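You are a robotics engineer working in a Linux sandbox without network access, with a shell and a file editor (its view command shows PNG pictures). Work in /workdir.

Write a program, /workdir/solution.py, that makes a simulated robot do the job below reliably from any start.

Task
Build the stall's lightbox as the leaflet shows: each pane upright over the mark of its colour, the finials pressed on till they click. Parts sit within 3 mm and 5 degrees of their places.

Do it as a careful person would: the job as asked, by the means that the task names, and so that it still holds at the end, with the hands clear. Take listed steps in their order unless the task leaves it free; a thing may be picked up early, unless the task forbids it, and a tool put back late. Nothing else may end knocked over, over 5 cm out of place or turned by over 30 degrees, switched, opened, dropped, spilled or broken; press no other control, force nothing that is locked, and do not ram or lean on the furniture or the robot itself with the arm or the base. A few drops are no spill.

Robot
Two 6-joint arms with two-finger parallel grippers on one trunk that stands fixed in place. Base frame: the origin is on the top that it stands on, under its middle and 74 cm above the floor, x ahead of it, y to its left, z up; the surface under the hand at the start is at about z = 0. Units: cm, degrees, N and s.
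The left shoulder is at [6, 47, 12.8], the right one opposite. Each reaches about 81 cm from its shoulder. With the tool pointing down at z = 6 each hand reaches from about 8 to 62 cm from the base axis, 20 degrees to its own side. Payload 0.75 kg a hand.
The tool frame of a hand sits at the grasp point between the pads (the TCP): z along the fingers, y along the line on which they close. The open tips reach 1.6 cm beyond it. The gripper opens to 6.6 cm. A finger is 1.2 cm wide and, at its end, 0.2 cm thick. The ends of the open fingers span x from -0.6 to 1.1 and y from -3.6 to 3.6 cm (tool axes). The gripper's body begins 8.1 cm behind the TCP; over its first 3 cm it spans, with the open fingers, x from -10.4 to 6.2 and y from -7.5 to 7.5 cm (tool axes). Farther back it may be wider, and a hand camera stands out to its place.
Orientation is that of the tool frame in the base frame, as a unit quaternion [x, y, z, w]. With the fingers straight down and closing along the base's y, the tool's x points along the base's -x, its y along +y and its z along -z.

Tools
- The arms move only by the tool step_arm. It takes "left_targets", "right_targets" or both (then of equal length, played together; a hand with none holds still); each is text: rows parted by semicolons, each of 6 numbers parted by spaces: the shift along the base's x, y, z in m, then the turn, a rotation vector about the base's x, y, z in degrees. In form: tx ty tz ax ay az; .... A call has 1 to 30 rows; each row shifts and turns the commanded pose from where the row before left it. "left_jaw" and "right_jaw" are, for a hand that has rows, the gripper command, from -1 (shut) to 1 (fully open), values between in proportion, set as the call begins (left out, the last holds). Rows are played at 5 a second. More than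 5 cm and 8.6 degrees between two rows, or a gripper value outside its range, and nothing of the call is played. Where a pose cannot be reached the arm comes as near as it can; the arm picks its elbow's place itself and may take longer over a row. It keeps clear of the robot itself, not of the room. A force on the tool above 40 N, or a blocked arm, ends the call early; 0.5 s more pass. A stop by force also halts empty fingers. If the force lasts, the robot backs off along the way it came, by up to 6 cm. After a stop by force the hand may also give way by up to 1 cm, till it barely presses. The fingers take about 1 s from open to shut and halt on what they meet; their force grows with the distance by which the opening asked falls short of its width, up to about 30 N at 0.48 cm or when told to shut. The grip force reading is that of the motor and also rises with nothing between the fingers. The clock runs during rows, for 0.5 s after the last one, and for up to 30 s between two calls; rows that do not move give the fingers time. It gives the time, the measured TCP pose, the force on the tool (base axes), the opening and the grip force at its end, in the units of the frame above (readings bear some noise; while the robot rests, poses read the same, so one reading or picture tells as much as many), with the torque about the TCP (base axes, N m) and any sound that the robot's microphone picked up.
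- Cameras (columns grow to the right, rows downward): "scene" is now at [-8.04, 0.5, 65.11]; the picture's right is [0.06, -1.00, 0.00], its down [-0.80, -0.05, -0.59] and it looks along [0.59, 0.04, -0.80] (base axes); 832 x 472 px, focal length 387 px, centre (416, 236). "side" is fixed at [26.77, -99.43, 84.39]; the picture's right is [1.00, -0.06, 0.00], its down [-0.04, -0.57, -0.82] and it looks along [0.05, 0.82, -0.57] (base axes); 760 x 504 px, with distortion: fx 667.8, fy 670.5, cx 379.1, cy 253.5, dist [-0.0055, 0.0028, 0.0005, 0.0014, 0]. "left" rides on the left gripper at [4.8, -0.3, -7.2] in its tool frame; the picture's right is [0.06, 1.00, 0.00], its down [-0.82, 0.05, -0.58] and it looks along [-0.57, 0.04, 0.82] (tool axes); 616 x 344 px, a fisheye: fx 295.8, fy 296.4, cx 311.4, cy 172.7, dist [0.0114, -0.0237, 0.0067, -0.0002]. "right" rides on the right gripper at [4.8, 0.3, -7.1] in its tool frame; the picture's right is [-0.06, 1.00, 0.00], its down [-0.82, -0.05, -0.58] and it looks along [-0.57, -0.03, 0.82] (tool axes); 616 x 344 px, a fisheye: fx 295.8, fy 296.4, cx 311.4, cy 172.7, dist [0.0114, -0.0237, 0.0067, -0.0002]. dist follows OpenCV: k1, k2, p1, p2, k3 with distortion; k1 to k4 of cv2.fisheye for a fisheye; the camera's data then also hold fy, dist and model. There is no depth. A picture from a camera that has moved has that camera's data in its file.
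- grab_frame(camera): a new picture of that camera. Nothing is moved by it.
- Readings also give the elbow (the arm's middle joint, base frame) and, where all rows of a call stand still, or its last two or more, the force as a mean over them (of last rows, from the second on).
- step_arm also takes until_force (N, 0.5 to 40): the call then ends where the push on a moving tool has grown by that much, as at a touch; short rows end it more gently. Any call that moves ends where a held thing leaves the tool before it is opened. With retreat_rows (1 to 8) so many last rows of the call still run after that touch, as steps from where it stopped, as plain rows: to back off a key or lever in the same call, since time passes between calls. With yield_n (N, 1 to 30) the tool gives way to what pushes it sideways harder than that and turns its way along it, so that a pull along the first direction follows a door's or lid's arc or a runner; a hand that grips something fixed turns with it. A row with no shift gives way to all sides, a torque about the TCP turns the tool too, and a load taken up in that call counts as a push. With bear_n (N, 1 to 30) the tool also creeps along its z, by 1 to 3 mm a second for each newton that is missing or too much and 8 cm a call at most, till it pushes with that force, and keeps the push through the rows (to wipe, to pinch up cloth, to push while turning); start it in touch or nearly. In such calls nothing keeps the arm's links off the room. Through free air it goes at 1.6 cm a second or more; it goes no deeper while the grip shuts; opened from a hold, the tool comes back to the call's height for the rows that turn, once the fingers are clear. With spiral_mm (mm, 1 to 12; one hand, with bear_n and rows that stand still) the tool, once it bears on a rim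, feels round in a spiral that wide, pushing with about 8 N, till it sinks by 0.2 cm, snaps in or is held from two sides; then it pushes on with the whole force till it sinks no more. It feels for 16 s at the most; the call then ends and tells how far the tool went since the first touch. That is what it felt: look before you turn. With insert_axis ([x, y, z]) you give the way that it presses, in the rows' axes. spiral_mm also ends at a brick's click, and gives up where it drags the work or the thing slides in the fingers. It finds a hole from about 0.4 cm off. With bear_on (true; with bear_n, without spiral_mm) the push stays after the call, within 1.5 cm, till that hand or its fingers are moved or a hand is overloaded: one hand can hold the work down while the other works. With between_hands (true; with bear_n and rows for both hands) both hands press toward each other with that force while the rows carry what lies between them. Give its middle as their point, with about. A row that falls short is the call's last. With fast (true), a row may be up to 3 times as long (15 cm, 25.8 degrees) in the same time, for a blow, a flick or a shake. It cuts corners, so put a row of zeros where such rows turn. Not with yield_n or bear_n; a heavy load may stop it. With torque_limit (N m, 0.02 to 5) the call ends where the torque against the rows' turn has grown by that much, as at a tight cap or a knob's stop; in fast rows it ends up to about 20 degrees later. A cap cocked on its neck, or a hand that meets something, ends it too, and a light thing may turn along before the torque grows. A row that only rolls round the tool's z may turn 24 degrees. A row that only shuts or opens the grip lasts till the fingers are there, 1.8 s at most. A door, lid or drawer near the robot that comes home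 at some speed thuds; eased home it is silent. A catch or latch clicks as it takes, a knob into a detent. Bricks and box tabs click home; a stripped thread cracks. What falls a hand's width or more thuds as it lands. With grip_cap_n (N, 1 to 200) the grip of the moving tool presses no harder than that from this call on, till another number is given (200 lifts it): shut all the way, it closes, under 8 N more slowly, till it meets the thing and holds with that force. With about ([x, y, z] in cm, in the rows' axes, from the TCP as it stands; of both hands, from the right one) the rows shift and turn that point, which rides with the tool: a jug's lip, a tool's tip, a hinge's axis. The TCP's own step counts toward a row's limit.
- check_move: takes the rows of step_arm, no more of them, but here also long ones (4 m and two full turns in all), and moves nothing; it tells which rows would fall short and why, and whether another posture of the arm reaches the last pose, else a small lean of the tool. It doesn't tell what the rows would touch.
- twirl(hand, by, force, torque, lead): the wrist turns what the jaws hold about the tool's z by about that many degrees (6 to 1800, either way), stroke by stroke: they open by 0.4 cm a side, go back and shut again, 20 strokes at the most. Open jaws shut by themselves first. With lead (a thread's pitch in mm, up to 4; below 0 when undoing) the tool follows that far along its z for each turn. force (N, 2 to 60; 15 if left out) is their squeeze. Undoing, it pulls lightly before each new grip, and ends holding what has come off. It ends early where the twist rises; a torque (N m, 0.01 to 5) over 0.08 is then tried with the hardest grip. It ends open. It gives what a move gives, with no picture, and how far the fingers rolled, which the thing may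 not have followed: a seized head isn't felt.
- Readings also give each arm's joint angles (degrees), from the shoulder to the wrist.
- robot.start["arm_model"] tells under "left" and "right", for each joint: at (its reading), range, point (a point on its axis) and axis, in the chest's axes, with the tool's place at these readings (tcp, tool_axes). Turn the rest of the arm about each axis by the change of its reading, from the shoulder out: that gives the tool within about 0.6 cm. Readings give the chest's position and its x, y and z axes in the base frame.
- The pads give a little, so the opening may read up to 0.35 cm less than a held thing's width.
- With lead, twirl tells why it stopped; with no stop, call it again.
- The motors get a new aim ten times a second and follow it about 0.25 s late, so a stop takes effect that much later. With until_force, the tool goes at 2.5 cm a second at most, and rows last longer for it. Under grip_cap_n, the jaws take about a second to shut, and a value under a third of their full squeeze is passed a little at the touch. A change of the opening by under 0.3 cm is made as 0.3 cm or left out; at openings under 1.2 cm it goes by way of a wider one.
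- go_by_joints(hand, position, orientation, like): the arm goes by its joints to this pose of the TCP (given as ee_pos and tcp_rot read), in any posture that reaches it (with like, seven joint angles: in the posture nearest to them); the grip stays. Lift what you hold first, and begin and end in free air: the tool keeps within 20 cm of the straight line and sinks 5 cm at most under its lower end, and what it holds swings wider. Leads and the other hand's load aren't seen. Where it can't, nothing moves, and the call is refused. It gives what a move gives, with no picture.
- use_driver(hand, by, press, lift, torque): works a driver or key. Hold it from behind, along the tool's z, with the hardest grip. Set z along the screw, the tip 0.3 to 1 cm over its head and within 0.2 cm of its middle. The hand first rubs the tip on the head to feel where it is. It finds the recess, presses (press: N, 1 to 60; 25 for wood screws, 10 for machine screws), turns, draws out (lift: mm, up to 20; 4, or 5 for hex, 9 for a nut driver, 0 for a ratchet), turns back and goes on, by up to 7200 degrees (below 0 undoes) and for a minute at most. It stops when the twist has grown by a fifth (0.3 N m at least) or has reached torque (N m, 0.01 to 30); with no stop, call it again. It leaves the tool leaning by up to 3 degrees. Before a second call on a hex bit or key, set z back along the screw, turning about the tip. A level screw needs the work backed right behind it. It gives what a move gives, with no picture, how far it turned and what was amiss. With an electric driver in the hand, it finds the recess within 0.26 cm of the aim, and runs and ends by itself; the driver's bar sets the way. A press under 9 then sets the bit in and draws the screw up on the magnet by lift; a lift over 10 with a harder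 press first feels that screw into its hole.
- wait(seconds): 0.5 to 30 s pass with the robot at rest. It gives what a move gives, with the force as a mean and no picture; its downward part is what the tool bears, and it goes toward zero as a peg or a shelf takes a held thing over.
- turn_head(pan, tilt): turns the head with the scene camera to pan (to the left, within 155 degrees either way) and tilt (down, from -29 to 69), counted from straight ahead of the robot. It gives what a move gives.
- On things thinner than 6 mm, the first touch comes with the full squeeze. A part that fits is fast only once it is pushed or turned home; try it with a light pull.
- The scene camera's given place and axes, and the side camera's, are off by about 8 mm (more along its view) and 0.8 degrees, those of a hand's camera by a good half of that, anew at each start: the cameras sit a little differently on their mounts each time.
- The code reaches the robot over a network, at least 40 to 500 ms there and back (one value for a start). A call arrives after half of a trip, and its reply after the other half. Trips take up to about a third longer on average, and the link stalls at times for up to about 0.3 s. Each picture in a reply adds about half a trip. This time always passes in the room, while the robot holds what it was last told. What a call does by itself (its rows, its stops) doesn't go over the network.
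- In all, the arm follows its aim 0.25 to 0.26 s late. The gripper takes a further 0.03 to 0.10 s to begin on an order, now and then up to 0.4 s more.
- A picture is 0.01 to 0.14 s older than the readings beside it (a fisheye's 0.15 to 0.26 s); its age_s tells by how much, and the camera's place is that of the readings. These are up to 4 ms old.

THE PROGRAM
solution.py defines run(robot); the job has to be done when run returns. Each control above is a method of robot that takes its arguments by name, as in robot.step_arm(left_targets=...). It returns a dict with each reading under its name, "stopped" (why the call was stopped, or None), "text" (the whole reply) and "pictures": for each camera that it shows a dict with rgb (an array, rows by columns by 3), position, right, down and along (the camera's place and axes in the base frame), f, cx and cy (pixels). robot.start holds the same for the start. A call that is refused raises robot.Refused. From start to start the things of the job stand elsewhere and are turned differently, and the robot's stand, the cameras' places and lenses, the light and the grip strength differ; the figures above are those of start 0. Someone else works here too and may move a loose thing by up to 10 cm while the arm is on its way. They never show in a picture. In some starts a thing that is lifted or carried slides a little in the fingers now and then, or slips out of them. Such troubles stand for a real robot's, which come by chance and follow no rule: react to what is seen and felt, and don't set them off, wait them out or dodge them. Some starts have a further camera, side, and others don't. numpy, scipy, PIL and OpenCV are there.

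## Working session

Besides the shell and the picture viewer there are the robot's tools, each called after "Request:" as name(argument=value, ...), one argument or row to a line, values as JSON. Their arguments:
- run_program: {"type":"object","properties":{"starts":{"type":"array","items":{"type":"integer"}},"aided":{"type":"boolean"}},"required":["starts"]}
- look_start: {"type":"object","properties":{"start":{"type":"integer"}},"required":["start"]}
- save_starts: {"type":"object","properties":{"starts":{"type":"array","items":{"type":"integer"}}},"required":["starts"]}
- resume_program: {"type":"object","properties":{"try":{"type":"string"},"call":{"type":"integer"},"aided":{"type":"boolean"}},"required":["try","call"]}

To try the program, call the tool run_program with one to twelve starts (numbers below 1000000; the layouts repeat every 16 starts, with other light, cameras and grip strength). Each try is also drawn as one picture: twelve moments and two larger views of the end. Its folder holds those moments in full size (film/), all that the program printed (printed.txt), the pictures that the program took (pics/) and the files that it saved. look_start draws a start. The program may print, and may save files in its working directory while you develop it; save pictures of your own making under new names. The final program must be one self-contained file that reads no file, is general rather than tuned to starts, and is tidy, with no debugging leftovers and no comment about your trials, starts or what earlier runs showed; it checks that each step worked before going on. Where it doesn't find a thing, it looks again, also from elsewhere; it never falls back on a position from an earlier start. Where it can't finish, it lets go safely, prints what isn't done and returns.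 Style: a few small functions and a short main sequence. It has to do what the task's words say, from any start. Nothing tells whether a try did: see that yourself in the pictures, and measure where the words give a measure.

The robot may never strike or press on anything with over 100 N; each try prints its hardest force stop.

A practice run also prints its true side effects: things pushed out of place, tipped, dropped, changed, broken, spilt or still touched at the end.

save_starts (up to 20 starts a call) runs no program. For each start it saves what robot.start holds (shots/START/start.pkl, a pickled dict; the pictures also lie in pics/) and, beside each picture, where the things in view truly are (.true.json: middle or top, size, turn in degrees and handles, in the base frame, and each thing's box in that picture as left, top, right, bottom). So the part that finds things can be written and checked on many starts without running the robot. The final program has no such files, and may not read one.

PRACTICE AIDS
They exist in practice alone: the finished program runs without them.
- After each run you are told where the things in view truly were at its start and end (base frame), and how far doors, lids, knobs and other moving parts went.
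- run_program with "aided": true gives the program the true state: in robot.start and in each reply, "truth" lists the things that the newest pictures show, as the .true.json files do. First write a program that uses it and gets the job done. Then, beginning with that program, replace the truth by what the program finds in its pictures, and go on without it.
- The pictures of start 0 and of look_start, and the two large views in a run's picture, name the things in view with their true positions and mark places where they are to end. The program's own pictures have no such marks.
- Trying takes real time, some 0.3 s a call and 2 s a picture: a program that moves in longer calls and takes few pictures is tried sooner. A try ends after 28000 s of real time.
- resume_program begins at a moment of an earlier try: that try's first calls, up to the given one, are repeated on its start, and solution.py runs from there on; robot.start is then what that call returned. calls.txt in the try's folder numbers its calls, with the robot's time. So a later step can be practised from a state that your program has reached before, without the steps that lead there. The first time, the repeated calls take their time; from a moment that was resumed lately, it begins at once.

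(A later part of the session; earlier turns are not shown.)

```bash
cd /workdir; for s in 0 3 4 5; do echo == $s; cat runs/042_start$s/printed.txt | grep -v '\(slide_flat\|touch_edge\|pry_up\) -\?[0-9]* r.*yaw -\?[0-9]* $' | sed -e 's/miss \[[^]]*\]//' | cut -c1-190 ; done
```

```text
== 0
 [1] #26 close_on orange pane true [ -1.8 -32.5   7.1] yaw -90 tilt 2 | est-true [ 0.14  0.14 -0.07] yaw -0.1 tilt 0.6 fit 0.98/189 moved [-0.05  0.15 -0.02 -0.09  0.6  -0.44]
   close_on #31 right gap 0.32 tip [0.   0.7  7.29] skew 0
DROP orange pane from [-25.84 -20.27   7.29] -> [-26.9 -20.8   0.2] yaw -63 tilt 90 [0.0, 0.4]
   find #41 orange pane 1.25 [-26.67 -20.68   0.07] [0.   0.01 1.  ]
   find_foot #45 [-26.74 -20.72   0.03] up [0.89 0.46 0.  ] | [-26.9 -20.8   0.2] yaw -63 tilt 90 [0.0, 0.4]
   scoop #45 False
      slide_flat -1 r 0.00 d 0.37  F [ 1.   1.4 -0.8] T [0.0, 0.01, 0.04] roll -0.1 yaw -152 [-25.7 -20.7   0.2] yaw -63 tilt 90 [0.0, 0.4]
      slide_flat -1 r 0.00 d 0.92  F [-1.3  2.4 11.1] T [-0.36, 0.0, -0.11] roll -0.0 yaw -90 [-25.2 -19.8   0.2] yaw -43 tilt 90 [0.0, 0.4]
   slide_flat #70 right to [-23.75 -18.08   1.83] | [-24.  -19.9   0.2] yaw -43 tilt 90 [0.0, 0.4]
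Setback: the orange pane still lies flat.
       [-24.  -19.9   0.2] yaw -43 tilt 90 [0.0, 0.4]
   find #76 orange pane 1.24 [-23.61 -19.85   0.03] [ 0. -0.  1.]
   find_foot #80 [-23.71 -19.89   0.05] up [0.69 0.73 0.  ] | [-24.  -19.9   0.2] yaw -43 tilt 90 [0.0, 0.4]
   scoop #80 False
      slide_flat -1 r 0.00 d 0.60  F [ 3.2 -2.5 10.7] T [-0.31, 0.23, 0.16] roll 0.2 yaw 46 [-24.9 -19.5   0.2] yaw -43 tilt 90 [0.0, 0.4]
      slide_flat -1 r 0.00 d 1.15  F [-0.9  4.8 11.9] T [0.25, 0.01, -0.12] roll 4.0 yaw 90 [-24.8 -27.4   0.2] yaw -22 tilt 90 [0.0, 0.4]
   slide_flat #108 right to [-23.05 -28.08   1.85] | [-22.6 -28.2   0.2] yaw -17 tilt 90 [0.0, 0.4]
Setback: the orange pane still lies flat.
       [-22.6 -28.2   0.2] yaw -17 tilt 90 [0.0, 0.4]
   find #114 orange pane 1.21 [-22.32 -28.23   0.05] [-0.01  0.02  1.  ]
   find_foot #118 [-22.38 -28.22  -0.01] up [ 0.29  0.96 -0.01] | [-22.6 -28.2   0.2] yaw -17 tilt 90 [0.0, 0.4]
   scoop #118 False
      slide_flat -1 r 0.00 d 0.39  F [2.5 1.8 9.5] T [-0.32, -0.01, 0.13] roll 0.4 yaw -107 [-25.1 -27.8   0.2] yaw -17 tilt 90 [0.0, 0.4]
      slide_flat -1 r 0.00 d 0.20  F [ 0.2 -7.2 17. ] T [-0.75, -0.04, -0.17] roll 1.3 yaw -91 [-25.3 -18.8   0.2] yaw -4 tilt 90 [0.0, 0.4]
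   slide_flat #143 right to [-23.75 -18.08   1.79] | [-21.3 -18.3   0.2] yaw -3 tilt 90 [0.0, 0.4]
Setback: the orange pane still lies flat.
       [-21.3 -18.3   0.2] yaw -3 tilt 90 [0.0, 0.4]
   find #149 orange pane 1.24 [-21.   -18.23   0.02] [-0.01 -0.01  1.  ]
   find_foot #153 [-21.02 -18.26  -0.03] up [0.04 1.   0.01] | [-21.3 -18.3   0.2] yaw -3 tilt 90 [0.0, 0.4]
   scoop #153 False
      pry_up 0 r 9.87 d 0.90  F [-3.6  2.6 -1.9] T [-0.05, 0.09, -0.08] roll 0.0 yaw -179 [-21.  -18.4   0.3] yaw 0 tilt 90 [0.0, 0.5]
      pry_up 98 r 9.86 d 0.78  F [-0.5 -0.6 14.3] T [-0.09, 0.23, -0.03] roll 0.0 yaw 180 [-15.5 -18.1   5. ] yaw 180 tilt 90 [0.0, 10.0]
      pry_up 98 r 9.86 d 0.70  F [ 0.4 -1.2 -1.8] T [0.06, 0.02, 0.02] roll 0.0 yaw 179 [-14.6 -18.2   4.7] yaw 180 tilt 90 [0.0, 9.5]
      pry_up 98 r 9.86 d 0.70  F [0.  0.5 0.8] T [-0.02, -0.01, -0.04] roll 0.0 yaw 179 [-14.6 -18.1   4.7] yaw 180 tilt 90 [0.0, 9.4]
   take_up #185 gap 0.30 est [-16.39 -18.06   7.84] | [-16.4 -18.    8.1] yaw 179 tilt 90 [3.9, 12.3]
   plan right False True
RESCUED t=405 est [-0.22 -5.44 27.32] | [-0.5 -5.4 27.6] yaw 1 tilt 1 [21.3, 33.9]
== 3
 [1] #27 close_on yellow pane true [ -1.8 -19.    7.1] yaw -90 tilt 2 | est-true [ 0.01 -0.11 -0.03] yaw -0.6 tilt 1.1 fit 0.81/156 moved [-0.16 -0.   -0.02 -0.08  1.11 -0.75]
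   close_on #33 left gap 0.30 tip [-0.   -1.07  7.6 ] skew -0
DROP yellow pane from [-12.27 -15.86   7.63] -> [-14.1 -14.7   1. ] yaw 5 tilt 90 [0.8, 1.2]
   find #45 yellow pane 1.35 [-14.01 -14.57   0.93] [-0.03 -0.01  1.  ]
   find_foot #51 [-13.98 -14.57   0.96] up [-0.09  1.    0.  ] | [-14.1 -14.7   1. ] yaw 5 tilt 90 [0.8, 1.2]
   scoop #51 False
      slide_flat -1 r 0.00 d 1.12  F [3.  2.7 8.1] T [-0.28, 0.01, 0.12] roll -0.2 yaw 95 [-23.5 -13.7   0.2] yaw 17 tilt 90 [0.0, 0.4]
      slide_flat -1 r 0.00 d 1.20  F [0.3 3.9 6.9] T [0.11, 0.05, 0.02] roll 2.4 yaw 90 [-24.2 -17.    0.2] yaw 14 tilt 90 [0.0, 0.4]
   slide_flat #77 right to [-23.05 -18.18   2.76] | [-22.2 -16.4   0.2] yaw 12 tilt 90 [0.0, 0.4]
Setback: the yellow pane still lies flat.
       [-22.2 -16.4   0.2] yaw 12 tilt 90 [0.0, 0.4]
   find #83 yellow pane 1.41 [-21.88 -16.42   0.16] [ 0.   -0.02  1.  ]
   find_foot #88 [-21.91 -16.41   0.17] up [-0.22  0.98  0.01] | [-22.2 -16.4   0.2] yaw 12 tilt 90 [0.0, 0.4]
   scoop #88 False
      slide_flat -1 r 0.00 d 0.57  F [3.4 2.9 8. ] T [-0.26, -0.06, 0.13] roll 0.9 yaw 102 [-24.8 -15.9   0.2] yaw 13 tilt 90 [0.0, 0.4]
      slide_flat -1 r 0.00 d 0.88  F [ 0.6  4.1 10.3] T [-0.24, 0.08, 0.06] roll 2.2 yaw 90 [-25.6 -18.8   0.2] yaw 7 tilt 90 [0.0, 0.4]
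   slide_flat #108 right to [-23.05 -20.18   1.97] | [-21.7 -19.    0.2] yaw 7 tilt 90 [0.0, 0.4]
Setback: the yellow pane still lies flat.
       [-21.7 -19.    0.2] yaw 7 tilt 90 [0.0, 0.4]
   find #114 yellow pane 1.38 [-21.47 -18.99   0.2 ] [ 0.   -0.02  1.  ]
   find_foot #118 [-21.46 -18.97   0.14] up [-0.13  0.99  0.01] | [-21.7 -19.    0.2] yaw 7 tilt 90 [0.0, 0.4]
   scoop #118 False
      pry_up 0 r 9.90 d 0.90  F [-5.3 -2.2  2.8] T [-0.06, 0.13, -0.07] roll 0.0 yaw -179 [-21.  -18.5   0.2] yaw 0 tilt 90 [0.0, 0.4]
      pry_up 98 r 9.72 d 0.74  F [ 0.  2. 14.] T [-0.1, 0.22, -0.16] roll 0.0 yaw 179 [-15.6 -18.2   5. ] yaw 179 tilt 90 [0.0, 10.0]
      pry_up 98 r 9.72 d 0.67  F [-0.7 -0.8 -2. ] T [0.06, 0.0, -0.04] roll 0.0 yaw 179 [-14.6 -18.3   4.7] yaw 180 tilt 90 [0.0, 9.4]
      pry_up 98 r 9.72 d 0.67  F [0.7 0.4 0.7] T [-0.05, 0.03, -0.03] roll 0.0 yaw 179 [-15.7 -18.3   4. ] yaw 175 tilt 90 [0.0, 8.1]
   take_up #153 gap 0.30 est [-16.33 -18.72   7.97] | [-16.7 -18.1   7.6] yaw 175 tilt 89 [3.3, 11.9]
   plan left True True
 [2] #158 close_on yellow pane true [-7.9  0.6 18.9] yaw 92 tilt 39 | est-true [-0.01 -0.31 -0.66] yaw 0.6 tilt 39.8 fit 0.71/79 moved [-0.03  0.22  0.14  1.08 -0.11 -0.3 ]
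   close_on #163 left gap 0.30 tip [-0.   -0.9   7.43] skew -0
RESCUED t=331 est [ 5.53  0.17 26.94] | [ 5.5  0.  27.6] yaw 90 tilt 2 [21.3, 33.9]
== 4
 [1] #27 close_on pink pane true [  9.7 -19.    7.1] yaw -90 tilt 2 | est-true [-0.06 -0.16 -0.24] yaw -0.6 tilt 1.8 fit 0.87/159 moved [-0.33  0.04 -0.24  0.1   1.83 -0.24]
   close_on #33 left gap 0.32 tip [-0.   -1.07  7.6 ] skew -0
DROP pink pane from [-24.96  12.16   7.33] -> [-26.8  13.4   0.2] yaw -122 tilt 90 [0.0, 0.4]
   find #44 pink pane 1.05 [-26.53  13.36   0.39] [-0.01 -0.   -1.  ]
   find_foot #48 [-26.58  13.47   0.19] up [ 0.84 -0.54 -0.  ] | [-26.8  13.4   0.2] yaw -122 tilt 90 [0.0, 0.4]
   scoop #48 False
      slide_flat -1 r 0.00 d 0.56  F [-3.8  4.5 14.6] T [-0.15, -0.22, 0.09] roll -0.6 yaw 148 [-26.3  12.9   0.2] yaw -122 tilt 90 [0.0, 0.4]
      slide_flat -1 r 0.00 d 1.04  F [-0.7 -9.2  8.9] T [0.14, 0.02, 0.07] roll -3.3 yaw 91 [-24.8  18.4   0.2] yaw -145 tilt 90 [0.0, 0.4]
   #67 t=140 stopped in row 5 (left hand): the force on the tool passed its limit at 42 N (the readings are from after the stop); the commanded pose is now the measured one []
Setback: the left arm was stopped: stopped in row 5 (left hand): the force on the tool passed its limit at 42 N (the readings are from after the stop); the commanded pose is now the measured
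       [-24.6  17.6   0.2] yaw -144 tilt 90 [0.0, 0.4]
   scoop #71 False
      slide_flat -1 r 0.00 d 0.48  F [-1.9 -3.3  2.1] T [0.02, 0.14, 0.09] roll 3.1 yaw 148 [-23.8  17.    0.2] yaw -143 tilt 90 [0.0, 0.4]
   #87 t=172  ["left hand out of reach, approached as far as the arm can: row 5 (row 5: the arm would meet the robot's body; short by 0.5 cm and 2.0 degrees)"]
Setback: the left arm was stopped: out of reach.
       [-22.4  19.4   0.2] yaw -165 tilt 90 [0.0, 0.4]
   scoop #91 False
      slide_flat -1 r 0.00 d 0.38  F [-11.4   9.5  21.5] T [-0.31, -0.49, 0.1] roll -1.9 yaw 147 [-22.4  19.4   0.2] yaw -165 tilt 90 [0.0, 0.4]
   #109 t=205  ["left hand out of reach, approached as far as the arm can: row 6 (row 6: the arm would meet the robot's body; short by 0.5 cm and 2.0 degrees)"]
Setback: the left arm was stopped: out of reach.
       [-22.4  19.4   0.2] yaw -165 tilt 90 [0.0, 0.4]
   scoop #113 False
      slide_flat -1 r 0.00 d 0.31  F [-3.4 -1.6  2.7] T [0.11, 0.12, 0.06] roll 1.3 yaw 148 [-22.4  19.4   0.2] yaw -165 tilt 90 [0.0, 0.4]
   #129 t=237  ["left hand out of reach, approached as far as the arm can: row 7 (row 7: the arm would meet the robot's body; short by 0.4 cm and 1.0 degrees)"]
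      slide_flat -1 r 0.00 d 1.20  F [ -6.2 -11.9  15.2] T [0.31, 0.21, 0.33] roll -3.6 yaw 92 [-22.4  19.4   0.2] yaw -165 tilt 90 [0.0, 0.4]
   #132 t=241 stopped in row 5 (left hand): the force on the tool passed its limit at 58 N (the readings are from after the stop); the commanded pose is now the measured one []
Setback: the left arm was stopped: stopped in row 5 (left hand): the force on the tool passed its limit at 58 N (the readings are from after the stop); the commanded pose is now the measured
       [-22.4  19.4   0.2] yaw -165 tilt 90 [0.0, 0.4]
   scoop #136 False
      slide_flat -1 r 0.00 d 0.42  F [-9.2  8.7 17.2] T [-0.24, -0.43, 0.17] roll 0.1 yaw 147 [-22.4  19.4   0.2] yaw -165 tilt 90 [0.0, 0.4]
   #152 t=273  ["left hand out of reach, approached as far as the arm can: row 5 (row 5: the arm would meet the robot's body; short by 0.4 cm and 1.0 degrees)"]
Setback: the left arm was stopped: out of reach.
       [-22.2  19.4   0.2] yaw -168 tilt 90 [0.0, 0.4]
FAILED
== 5
 [1] #26 close_on orange pane true [ -1.8 -32.5   7.1] yaw -90 tilt 2 | est-true [-0.03  0.   -0.01] yaw 5.4 tilt 1.0 fit 0.60/110 moved [-0.17  0.04 -0.01 -0.36  0.95  1.85]
   close_on #31 right gap 0.36 tip [0.   2.67 7.6 ] skew 0
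DROP orange pane from [-24.85  -8.22   7.29] -> [-26.   -8.1   0.2] yaw -94 tilt 90 [0.0, 0.4]
   find #42 orange pane 1.07 [-25.5   -8.09  -0.13] [ 0.01 -0.03  1.  ]
   find_foot #46 [-25.59  -8.07  -0.02] up [ 1.   -0.06 -0.01] | [-26.   -8.1   0.2] yaw -94 tilt 90 [0.0, 0.4]
   scoop #46 False
      slide_flat -1 r 0.00 d 0.68  F [-1.   1.1  8.1] T [0.09, -0.32, 0.04] roll 0.3 yaw -4 [-25.9  -8.3   0.2] yaw -94 tilt 90 [0.0, 0.4]
      slide_flat -1 r 0.00 d 1.20  F [ 0.6 -2.8  2.2] T [0.06, 0.03, -0.04] roll -1.8 yaw 90 [-26.4  12.9   0.2] yaw -30 tilt 90 [0.0, 0.4]
   slide_flat #83 left to [-23.05  15.18   1.78] | [-23.6  12.8   0.2] yaw -32 tilt 90 [0.0, 0.4]
Setback: the orange pane still lies flat.
       [-23.6  12.8   0.2] yaw -32 tilt 90 [0.0, 0.4]
   find #89 orange pane 1.21 [-23.35  12.67   0.16] [ 0. -0. -1.]
   find_foot #93 [-23.35  12.64   0.15] up [0.53 0.85 0.  ] | [-23.6  12.8   0.2] yaw -32 tilt 90 [0.0, 0.4]
   scoop #93 False
      slide_flat -1 r 0.00 d 0.57  F [ 2.4  1.8 10. ] T [-0.3, 0.19, 0.02] roll -1.0 yaw 59 [-24.8  12.4   0.2] yaw -31 tilt 90 [0.0, 0.4]
      slide_flat -1 r 0.00 d 0.41  F [ 3.9  7.2 20.7] T [0.86, 0.14, -0.28] roll 0.9 yaw 90 [-25.1   9.1   0.2] yaw -13 tilt 90 [0.0, 0.4]
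   slide_flat #114 left to [-23.05   9.18   1.95] | [-22.    8.9   0.2] yaw -10 tilt 90 [0.0, 0.4]
Setback: the orange pane still lies flat.
       [-22.    8.9   0.2] yaw -10 tilt 90 [0.0, 0.4]
   find #120 orange pane 1.20 [-21.73   8.69   0.08] [ 0.02 -0.   -1.  ]
   find_foot #124 [-21.74   8.72   0.09] up [0.16 0.99 0.  ] | [-22.    8.9   0.2] yaw -10 tilt 90 [0.0, 0.4]
   scoop #124 False
      slide_flat -1 r 0.00 d 0.50  F [3.3 2.  7.9] T [-0.23, 0.03, 0.04] roll -1.3 yaw 81 [-25.    8.3   0.2] yaw -9 tilt 90 [0.0, 0.4]
      slide_flat -1 r 0.00 d 0.87  F [ 0.9 -3.7  5.5] T [0.13, 0.05, -0.02] roll -1.5 yaw 90 [-25.7  10.4   0.2] yaw -5 tilt 90 [0.0, 0.4]
   slide_flat #144 left to [-23.05  11.18   1.89] | [-21.8  10.4   0.2] yaw -5 tilt 90 [0.0, 0.4]
Setback: the orange pane still lies flat.
       [-21.8  10.4   0.2] yaw -5 tilt 90 [0.0, 0.4]
   find #150 orange pane 1.26 [-21.6   10.26   0.09] [ 0.02  0.01 -1.  ]
   find_foot #154 [-21.57  10.27   0.13] up [0.09 1.   0.  ] | [-21.8  10.4   0.2] yaw -5 tilt 90 [0.0, 0.4]
   scoop #154 False
      pry_up 0 r 10.01 d 0.90  F [-3.4  1.  -0.1] T [-0.08, 0.1, -0.03] roll 0.0 yaw -1 [-21.   10.2   0.2] yaw 0 tilt 90 [0.0, 0.4]
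      pry_up 98 r 9.77 d 0.80  F [ 0.4  0.2 12.6] T [0.08, 0.19, 0.07] roll 0.0 yaw 1 [-15.6   9.7   5. ] yaw -180 tilt 90 [0.0, 10.0]
      pry_up 98 r 9.77 d 0.76  F [ 0.9 -0.3 -1.7] T [-0.04, -0.02, 0.06] roll 0.0 yaw 1 [-14.6   9.8   4.7] yaw -180 tilt 90 [0.0, 9.4]
      pry_up 98 r 9.77 d 0.76  F [ 0.6 -0.3  0.4] T [0.01, -0.03, 0.03] roll 0.0 yaw 1 [-15.7   9.8   4.1] yaw -179 tilt 90 [0.0, 8.2]
   take_up #184 gap 0.30 est [-16.2    9.85   7.82] | [-16.5   9.5   7.8] yaw -178 tilt 90 [3.6, 11.9]
   plan right True True
 [2] #189 close_on orange pane true [ -7.7 -12.6  27.1] yaw -89 tilt 4 | est-true [ 0.29 -0.24 -0.29] yaw 1.1 tilt 4.4 fit 0.93/117 moved [-0.08  0.01 -0.07 -0.12  0.66 -0.04]
   close_on #194 right gap 0.30 tip [0.   1.21 7.8 ] skew 0
RESCUED t=353 est [ 0.13 -5.55 26.79] | [ 0.3 -5.5 27.4] yaw -179 tilt 1 [21.1, 33.6]
```

```bash
cd /workdir; cat src/hz_fallen.py; cat src/i_main.py; cat dev/mk.sh
```

```text
# ---------------------------------------------------------------- a pane that has fallen

# From the middle between the fingertips to the tool, and the opening with which they go round a fallen pane's edge.
TIPS, SCOOP_OPENING = shift(-PAD, 0, -1.6), 3.2
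# The force with which the fingertips lean on a flat pane, their opening while it is raised, and its slant then.
FIRM, PRY_OPENING, RAISED = 11, 2.4, 98


@functools.cache
def scoops():
    """Grasps round a pane's edges: as the fingers come, skewed so that the hand keeps off the ground; as they
    end, once the pane is lifted; and what each costs."""
    rows = []
    for k, along, skew, slant, depth, flip in itertools.product(
            range(4), (-0.7, -0.35, 0, 0.35, 0.7), range(-40, 41, 10), range(-50, 51, 25), (1.4, 2.2), (0, 180)):
        edge = PANE_MIDDLE @ turn(0, 90 * k) @ shift(0, along * PANE_SIZE[1 + k % 2] / 2, -PANE_SIZE[2 - k % 2] / 2) @ turn(2, 90)
        hand = shift(z=depth) @ turn(1, slant) @ turn(2, flip) @ TIPS
        rows.append((edge @ turn(0, skew) @ shift(y=np.clip(skew / 25, -0.95, 0.95)) @ hand, edge @ hand,
                     abs(along) + abs(skew) / 20 + abs(slant) / 50 - depth))
    return [np.array(column) for column in zip(*rows)]


def take_up(bench, arm, pane, grasp):
    """Lifts a fallen pane on which the fingers have closed."""
    pane.origin, pane.tries = pane.pose, 0
    arm.held, arm.grip = pane, inv(grasp)
    arm.creep(LIFT @ arm.tool())
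    lift(bench, arm)
    check_grip(bench, arm)


def scoop(bench, pane):
    """Takes a pane by an edge that has room for a finger under it; False if there is none."""
    skewed, square, cost = scoops()
    costs = [cost + rate_picks(bench, arm, pane, [pane.pose], skewed, SCOOP_OPENING)[0] for arm in bench.arms]
    if np.isinf(costs).all():
        return False
    k, g = np.unravel_index(np.argmin(costs), np.shape(costs))
    arm, at = bench.arms[k], pane.pose @ skewed[g]
    bench.make_way(arm, arm.posture(np.array([at @ BACK, at, LIFT @ at])))
    close_on(bench, arm, pane, skewed[g], SCOOP_OPENING)
    take_up(bench, arm, pane, square[g])
    return True


def near_edge(y, rise, width=PANE_SIZE[1]):
    """The free edge of a pane whose other edge is at the board's front; z points into the pane, y out of its upper face."""
    return shift(-BOARD_HALF[0], y, PANE_SIZE[0] / 2) @ turn(1, rise) @ shift(-width) @ turn(1, 90) @ turn(2, 90)


def prying(y, rise, flip, width=PANE_SIZE[1]):
    """The tool with the tip of its lower finger on that edge."""
    return near_edge(y, rise, width) @ turn(0, 65 - 0.39 * rise) @ shift(y=PRY_OPENING / 2) @ turn(2, flip) @ TIPS


def berths(bench, pane):
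    """Where a flat pane can be raised, with a long edge at the board's front: the cost, its pose there, the hand and its flip."""
    for arm, aside, flip in itertools.product(bench.arms, range(16, 31, 2), (0, 180)):
        y = arm.foot()[1, 3] + arm.side * aside
        stations = [shift(-1, 0, 0.4) @ prying(y, rise, flip)[None] for rise in np.linspace(0, RAISED, 5)]
        cost = rate(bench, arm, pane, stations, [PRY_OPENING] * 5)[0] + (aside / 20) ** 3
        for yaw in (90, -90) if np.isfinite(cost) else ():
            lie = turn(2, yaw) @ turn(1, -90 * np.sign(pane.pose[2, 0])) @ inv(PANE_MIDDLE)
            yield cost, shift(-BOARD_HALF[0] - PANE_SIZE[1] / 2, y, PANE_SIZE[0] / 2) @ lie, arm, flip


def slide_way(pane, berth):
    """Level moves that bring a flat pane off the board, along its front and up to a berth there."""
    start, end = pane.middle[:2], (berth @ PANE_MIDDLE)[:2, 3]
    yaw, out = (heading(berth[:, 2]) - heading(pane.pose[:, 2]) + 180) % 360 - 180, -BOARD_HALF[0] - 9.3
    corners = np.array([[*start, 0], [out, start[1], 0], [out, end[1], yaw], [end[0] + 0.3, end[1], yaw]])
    return np.array([shift(x, y) @ turn(2, a) @ shift(*-start)
                     for x, y, a in np.linspace(corners[:-1], corners[1:], 4, axis=1).reshape(-1, 3)])


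def rate_slide(bench, pane, berth):
    """The cost of sliding a flat pane to a berth with both fingertips near its free edge, the hand for it, and its poses.

    A pane turns more readily while it is on its way.
    """
    way = slide_way(pane, berth)
    spot = shift(*pane.middle + 0.2 * Z) @ turn(2, -heading(way[-1, :, 0])) @ shift(-2.7)
    at = way[:, None] @ spot @ (turn(1, np.arange(-20, 21, 20.0))[:, None] @ QUARTERS[::2]).reshape(-1, 4, 4) @ DOWN @ TIPS
    costs = [rate(bench, arm, pane, list(at), [OPEN] * len(at)) + 20 * (1 + at[0, :, 2, 2]) for arm in bench.arms]
    k, g = np.unravel_index(np.argmin(costs), np.shape(costs))
    snags = box_distance(apply(way @ pane.pose @ PANE_MIDDLE, rim(0)), bench.obstacles(pane)[len(FLOOR):]).min((1, 2)) < 0.5
    x, y, _, _, _, yaw = np.abs(gap_between(pane.pose @ PANE_MIDDLE, berth @ PANE_MIDDLE))
    return costs[k][g] + snags.sum() + (x + y) / 20 + yaw / 60 + max(yaw / 4 - y, 0) / 4, bench.arms[k], at[:, g]


def lean_on(arm, T, way, depth):
    """Moves the tool while it is aimed so far past a thing that it touches; returns how far would make the push firm."""
    arm.creep(T, learn=0, lean=depth * way)
    return np.clip(depth + (FIRM + arm.force @ way) / 40, 0.2, 1.2)


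def slide_flat(bench, arm, poses):
    """Leans on a flat pane and takes it along through these poses; the hand rolls till both fingertips bear."""
    bench.make_way(arm, arm.posture(poses))
    bench.travel(arm, arm.posture(poses[0] @ BACK), opening=OPEN)
    arm.at_work, depth, roll = True, 0.4, 0
    arm.settle(shift(z=0.8) @ poses[0], within=0.15)
    arm.creep(shift(z=-0.3) @ poses[0], learn=0)
    for start, end in zip(poses, poses[1:]):
        v, axis = gap_between(start, end), np.cross(Z, start[:3, 1])
        for share in np.linspace(0, 1, int(np.ceil(norm(v / [1.5, 1.5, 1, 1, 1, 8]) - 0.01)) + 1)[1:]:
            roll = np.clip(roll + 4 * arm.torque @ axis, -6, 6)
            T = moved(moved(start, share * v), np.r_[0, 0, arm.tool()[2, 3] - start[2, 3], roll * axis])
            depth = lean_on(arm, T, -Z, depth)
    arm.creep(arm.tool() @ BACK, learn=0)
    arm.at_work = False


def touch_edge(bench, arm, pane, flip):
    """Feels for the table in front of a flat pane and pushes the pane against the board; returns how high the table seems."""
    y, free = pane.middle[1], PANE_SIZE[1] / 2 - BOARD_HALF[0] - pane.middle[0]
    start = prying(y, 0, flip, free + 1.4)
    bench.make_way(arm, arm.posture(np.array([prying(y, rise, flip) for rise in (0, RAISED / 2, RAISED)])))
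    bench.travel(arm, arm.posture(start @ BACK), opening=PRY_OPENING)
    arm.at_work = True
    arm.settle(shift(z=0.7) @ start, within=0.15)
    arm.creep(shift(z=-0.5) @ start, learn=0)
    table = shift(z=arm.tool()[2, 3] - start[2, 3] + 0.1)
    arm.settle(table @ start)
    for width in np.linspace(free + 0.7, PANE_SIZE[1] - 0.5, 4):
        arm.creep(table @ prying(y, 0, flip, width), learn=0.6 * (width > PANE_SIZE[1] + 0.5))
    return table


def pry_up(bench, arm, pane, berth, flip):
    """Swings a flat pane up on one fingertip till it tips onto the other finger, and takes it."""
    y, tip = pane.middle[1], apply(inv(TIPS) @ turn(2, flip), -PRY_OPENING / 2 * Y)
    table, depth = touch_edge(bench, arm, pane, flip), 0.9
    for rise in (0, 3, 7, *np.linspace(14, RAISED, 11)):
        width = norm(apply(inv(table @ near_edge(y, 0, 0)) @ arm.tool(), tip)[1:])
        if width < PANE_SIZE[1] - 1.3:
            bench.lose(pane, 'has slipped off the fingertip')
        depth = lean_on(arm, table @ prying(y, rise, flip, width), near_edge(y, rise)[:3, 2], depth)
    eased = table @ prying(y, RAISED, flip, width + 0.45)
    arm.creep(eased, learn=0)
    arm.creep(shift(*2.3 * near_edge(y, RAISED + 12)[:3, 2]) @ eased, learn=0)
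    arm.jaws(0)
    grasp = near_edge((berth @ PANE_MIDDLE)[1, 3], 0) @ shift(z=2.2) @ turn(2, flip) @ TIPS
    take_up(bench, arm, pane, inv(berth) @ grasp)


def stand_up(bench, pane):
    """Raises a flat pane that lies at a berth; any other is first slid to one."""
    options = sorted(berths(bench, pane), key=lambda option: option[0])
    for _, berth, arm, flip in options:
        if pane.middle[2] < 0.45 and not differ(berth @ PANE_MIDDLE, pane.pose @ PANE_MIDDLE, 2.2, 8):
            return pry_up(bench, arm, pane, berth, flip)
    slides = [(*rate_slide(bench, pane, berth), cost, berth) for cost, berth, _, _ in options]
    cost, arm, poses, _, berth = min(slides, key=lambda slide: slide[0] + slide[3], default=[np.inf] * 5)
    if np.isfinite(cost):
        slide_flat(bench, arm, poses)
        pane.pose = berth
        bench.lose(pane, 'still lies flat')


def rescue(bench, places):
    """Gets a pane for one of these places into a hand, if one has fallen and can be got at."""
    for pane in next_parts(bench, places):
        if pane.fallen and not any(arm.held for arm in bench.arms) and not scoop(bench, pane) and abs(pane.pose[2, 0]) > 0.9:
            stand_up(bench, pane)


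# ---------------------------------------------------------------- the job

def get_bearings(bench):
    """Finds the plinth, calibrates both arms on it, and returns the colours of its marks."""
    for arm in bench.arms:
        arm.follow([bench.rest_posture(arm)])
    for pan, tilt in ((0, 55), (15, 50), (-15, 60), (0, 45)):
        bench.robot.turn_head(pan=pan, tilt=tilt)
        if find_plinth(bench):
            break
    else:
        raise Trouble('the plinth cannot be found')
    views = []
    for arm in bench.arms:
        views += calibrate_on_plinth(bench, arm)
        bench.park(arm)
    return read_marks(views)


def leaflet(marks):
    """The steps in their order; the places of one step may be filled in any order."""
    far_first = CORNERS[[1, 2, 0, 3]]
    on_pin = shift(z=TENON + POST_BODY + ROOF_PLATE)
    panes = [Place('pane', colour, Q @ shift(PITCH, 0, PLINTH_TOP), POST_BODY) for Q, colour in zip(QUARTERS, marks)]
    return ([[Place('candle', None, shift(z=PLINTH_TOP), 0.8)]]
            + [[Place('post', None, corner, TENON)] for corner in far_first]
            + [panes, [Place('roof', None, shift(z=EAVES), PIN)]]
            + [[Place('finial', None, on_pin @ corner, PIN - ROOF_PLATE)] for corner in far_first])


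def recover(bench, trouble):
    """Gets the hands clear of things after a setback; a part that is still held stays in its hand."""
    print('Setback: %s.' % trouble)
    for arm in bench.arms:
        with contextlib.suppress(Trouble):
            if arm.held:
                arm.jaws(0)
                check_grip(bench, arm)
        with contextlib.suppress(Trouble):
            if arm.held and not arm.partner.held:
                lift(bench, arm)
            elif arm.at_work:
                let_go(arm)


def fill(bench, places):
    """Brings parts into these places, and tries again after each setback."""
    for _ in range(11 + 3 * len(places)):
        try:
            take_stock(bench)
            rescue(bench, places)
            plan = choose(bench, places)
            fetch(bench, plan)
            if plan.place:
                put_in(bench, plan)
                places = [place for place in places if place is not plan.place]
            elif plan.goal is not None:
                put_down(bench, plan.arm, plan.goal)
            if not places:
                return
        except Trouble as trouble:
            recover(bench, trouble)
    raise Trouble('a %s could not be put in' % places[0].kind)


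def press_home(bench):
    """Presses finials from above till as many clicks have held; those that were not heard to click come first."""
    finials = [part for part in bench.parts if part.kind == 'finial']
    for part in 3 * [part for part in finials if not part.clicked] + 2 * finials:
        if bench.clicks() >= len(finials):
            return
        try:
            press(bench, part)
        except Trouble as trouble:
            recover(bench, trouble)
    if bench.clicks() < len(finials):
        raise Trouble('a finial does not click')


def put_away(bench, arm):
    """Sets the held part back where it was taken from or, failing that, on a free spot."""
    part = arm.held
    spots = [part.origin, *free_spots(bench, part, lying(part.kind)), *free_spots(bench, part, np.eye(4))]
    costs = rate_picks(bench, arm, part, spots, inv(arm.grip)[None])
    put_down(bench, arm, spots[np.isfinite(costs).argmax()])


def stand_back(bench):
    """Puts away what a hand still holds, and parks both arms."""
    for arm in bench.arms:
        with contextlib.suppress(Trouble):
            if arm.held:
                put_away(bench, arm)
    for arm in bench.arms:
        with contextlib.suppress(Trouble):
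            bench.park(arm)


def run(robot):
    bench = Bench(robot)
    try:
        for places in leaflet(get_bearings(bench)):
            fill(bench, places)
        press_home(bench)
        print('The lightbox is built.')
    except Trouble as trouble:
        done = collections.Counter(part.kind for part in bench.parts if part.placed)
        todo = collections.Counter(kind for kind, _, count in KIT for _ in range(count)) - done
        print('Gave up: %s.' % trouble, *['Not in place: %d x %s.' % (count, kind) for kind, count in todo.items()])
    stand_back(bench)
#!/bin/bash
# mk.sh [dev files...]: solution.py = sources + practice-only files
cd /workdir; cat src/*.py "$@" > solution.py; python3 -m py_compile solution.py
```

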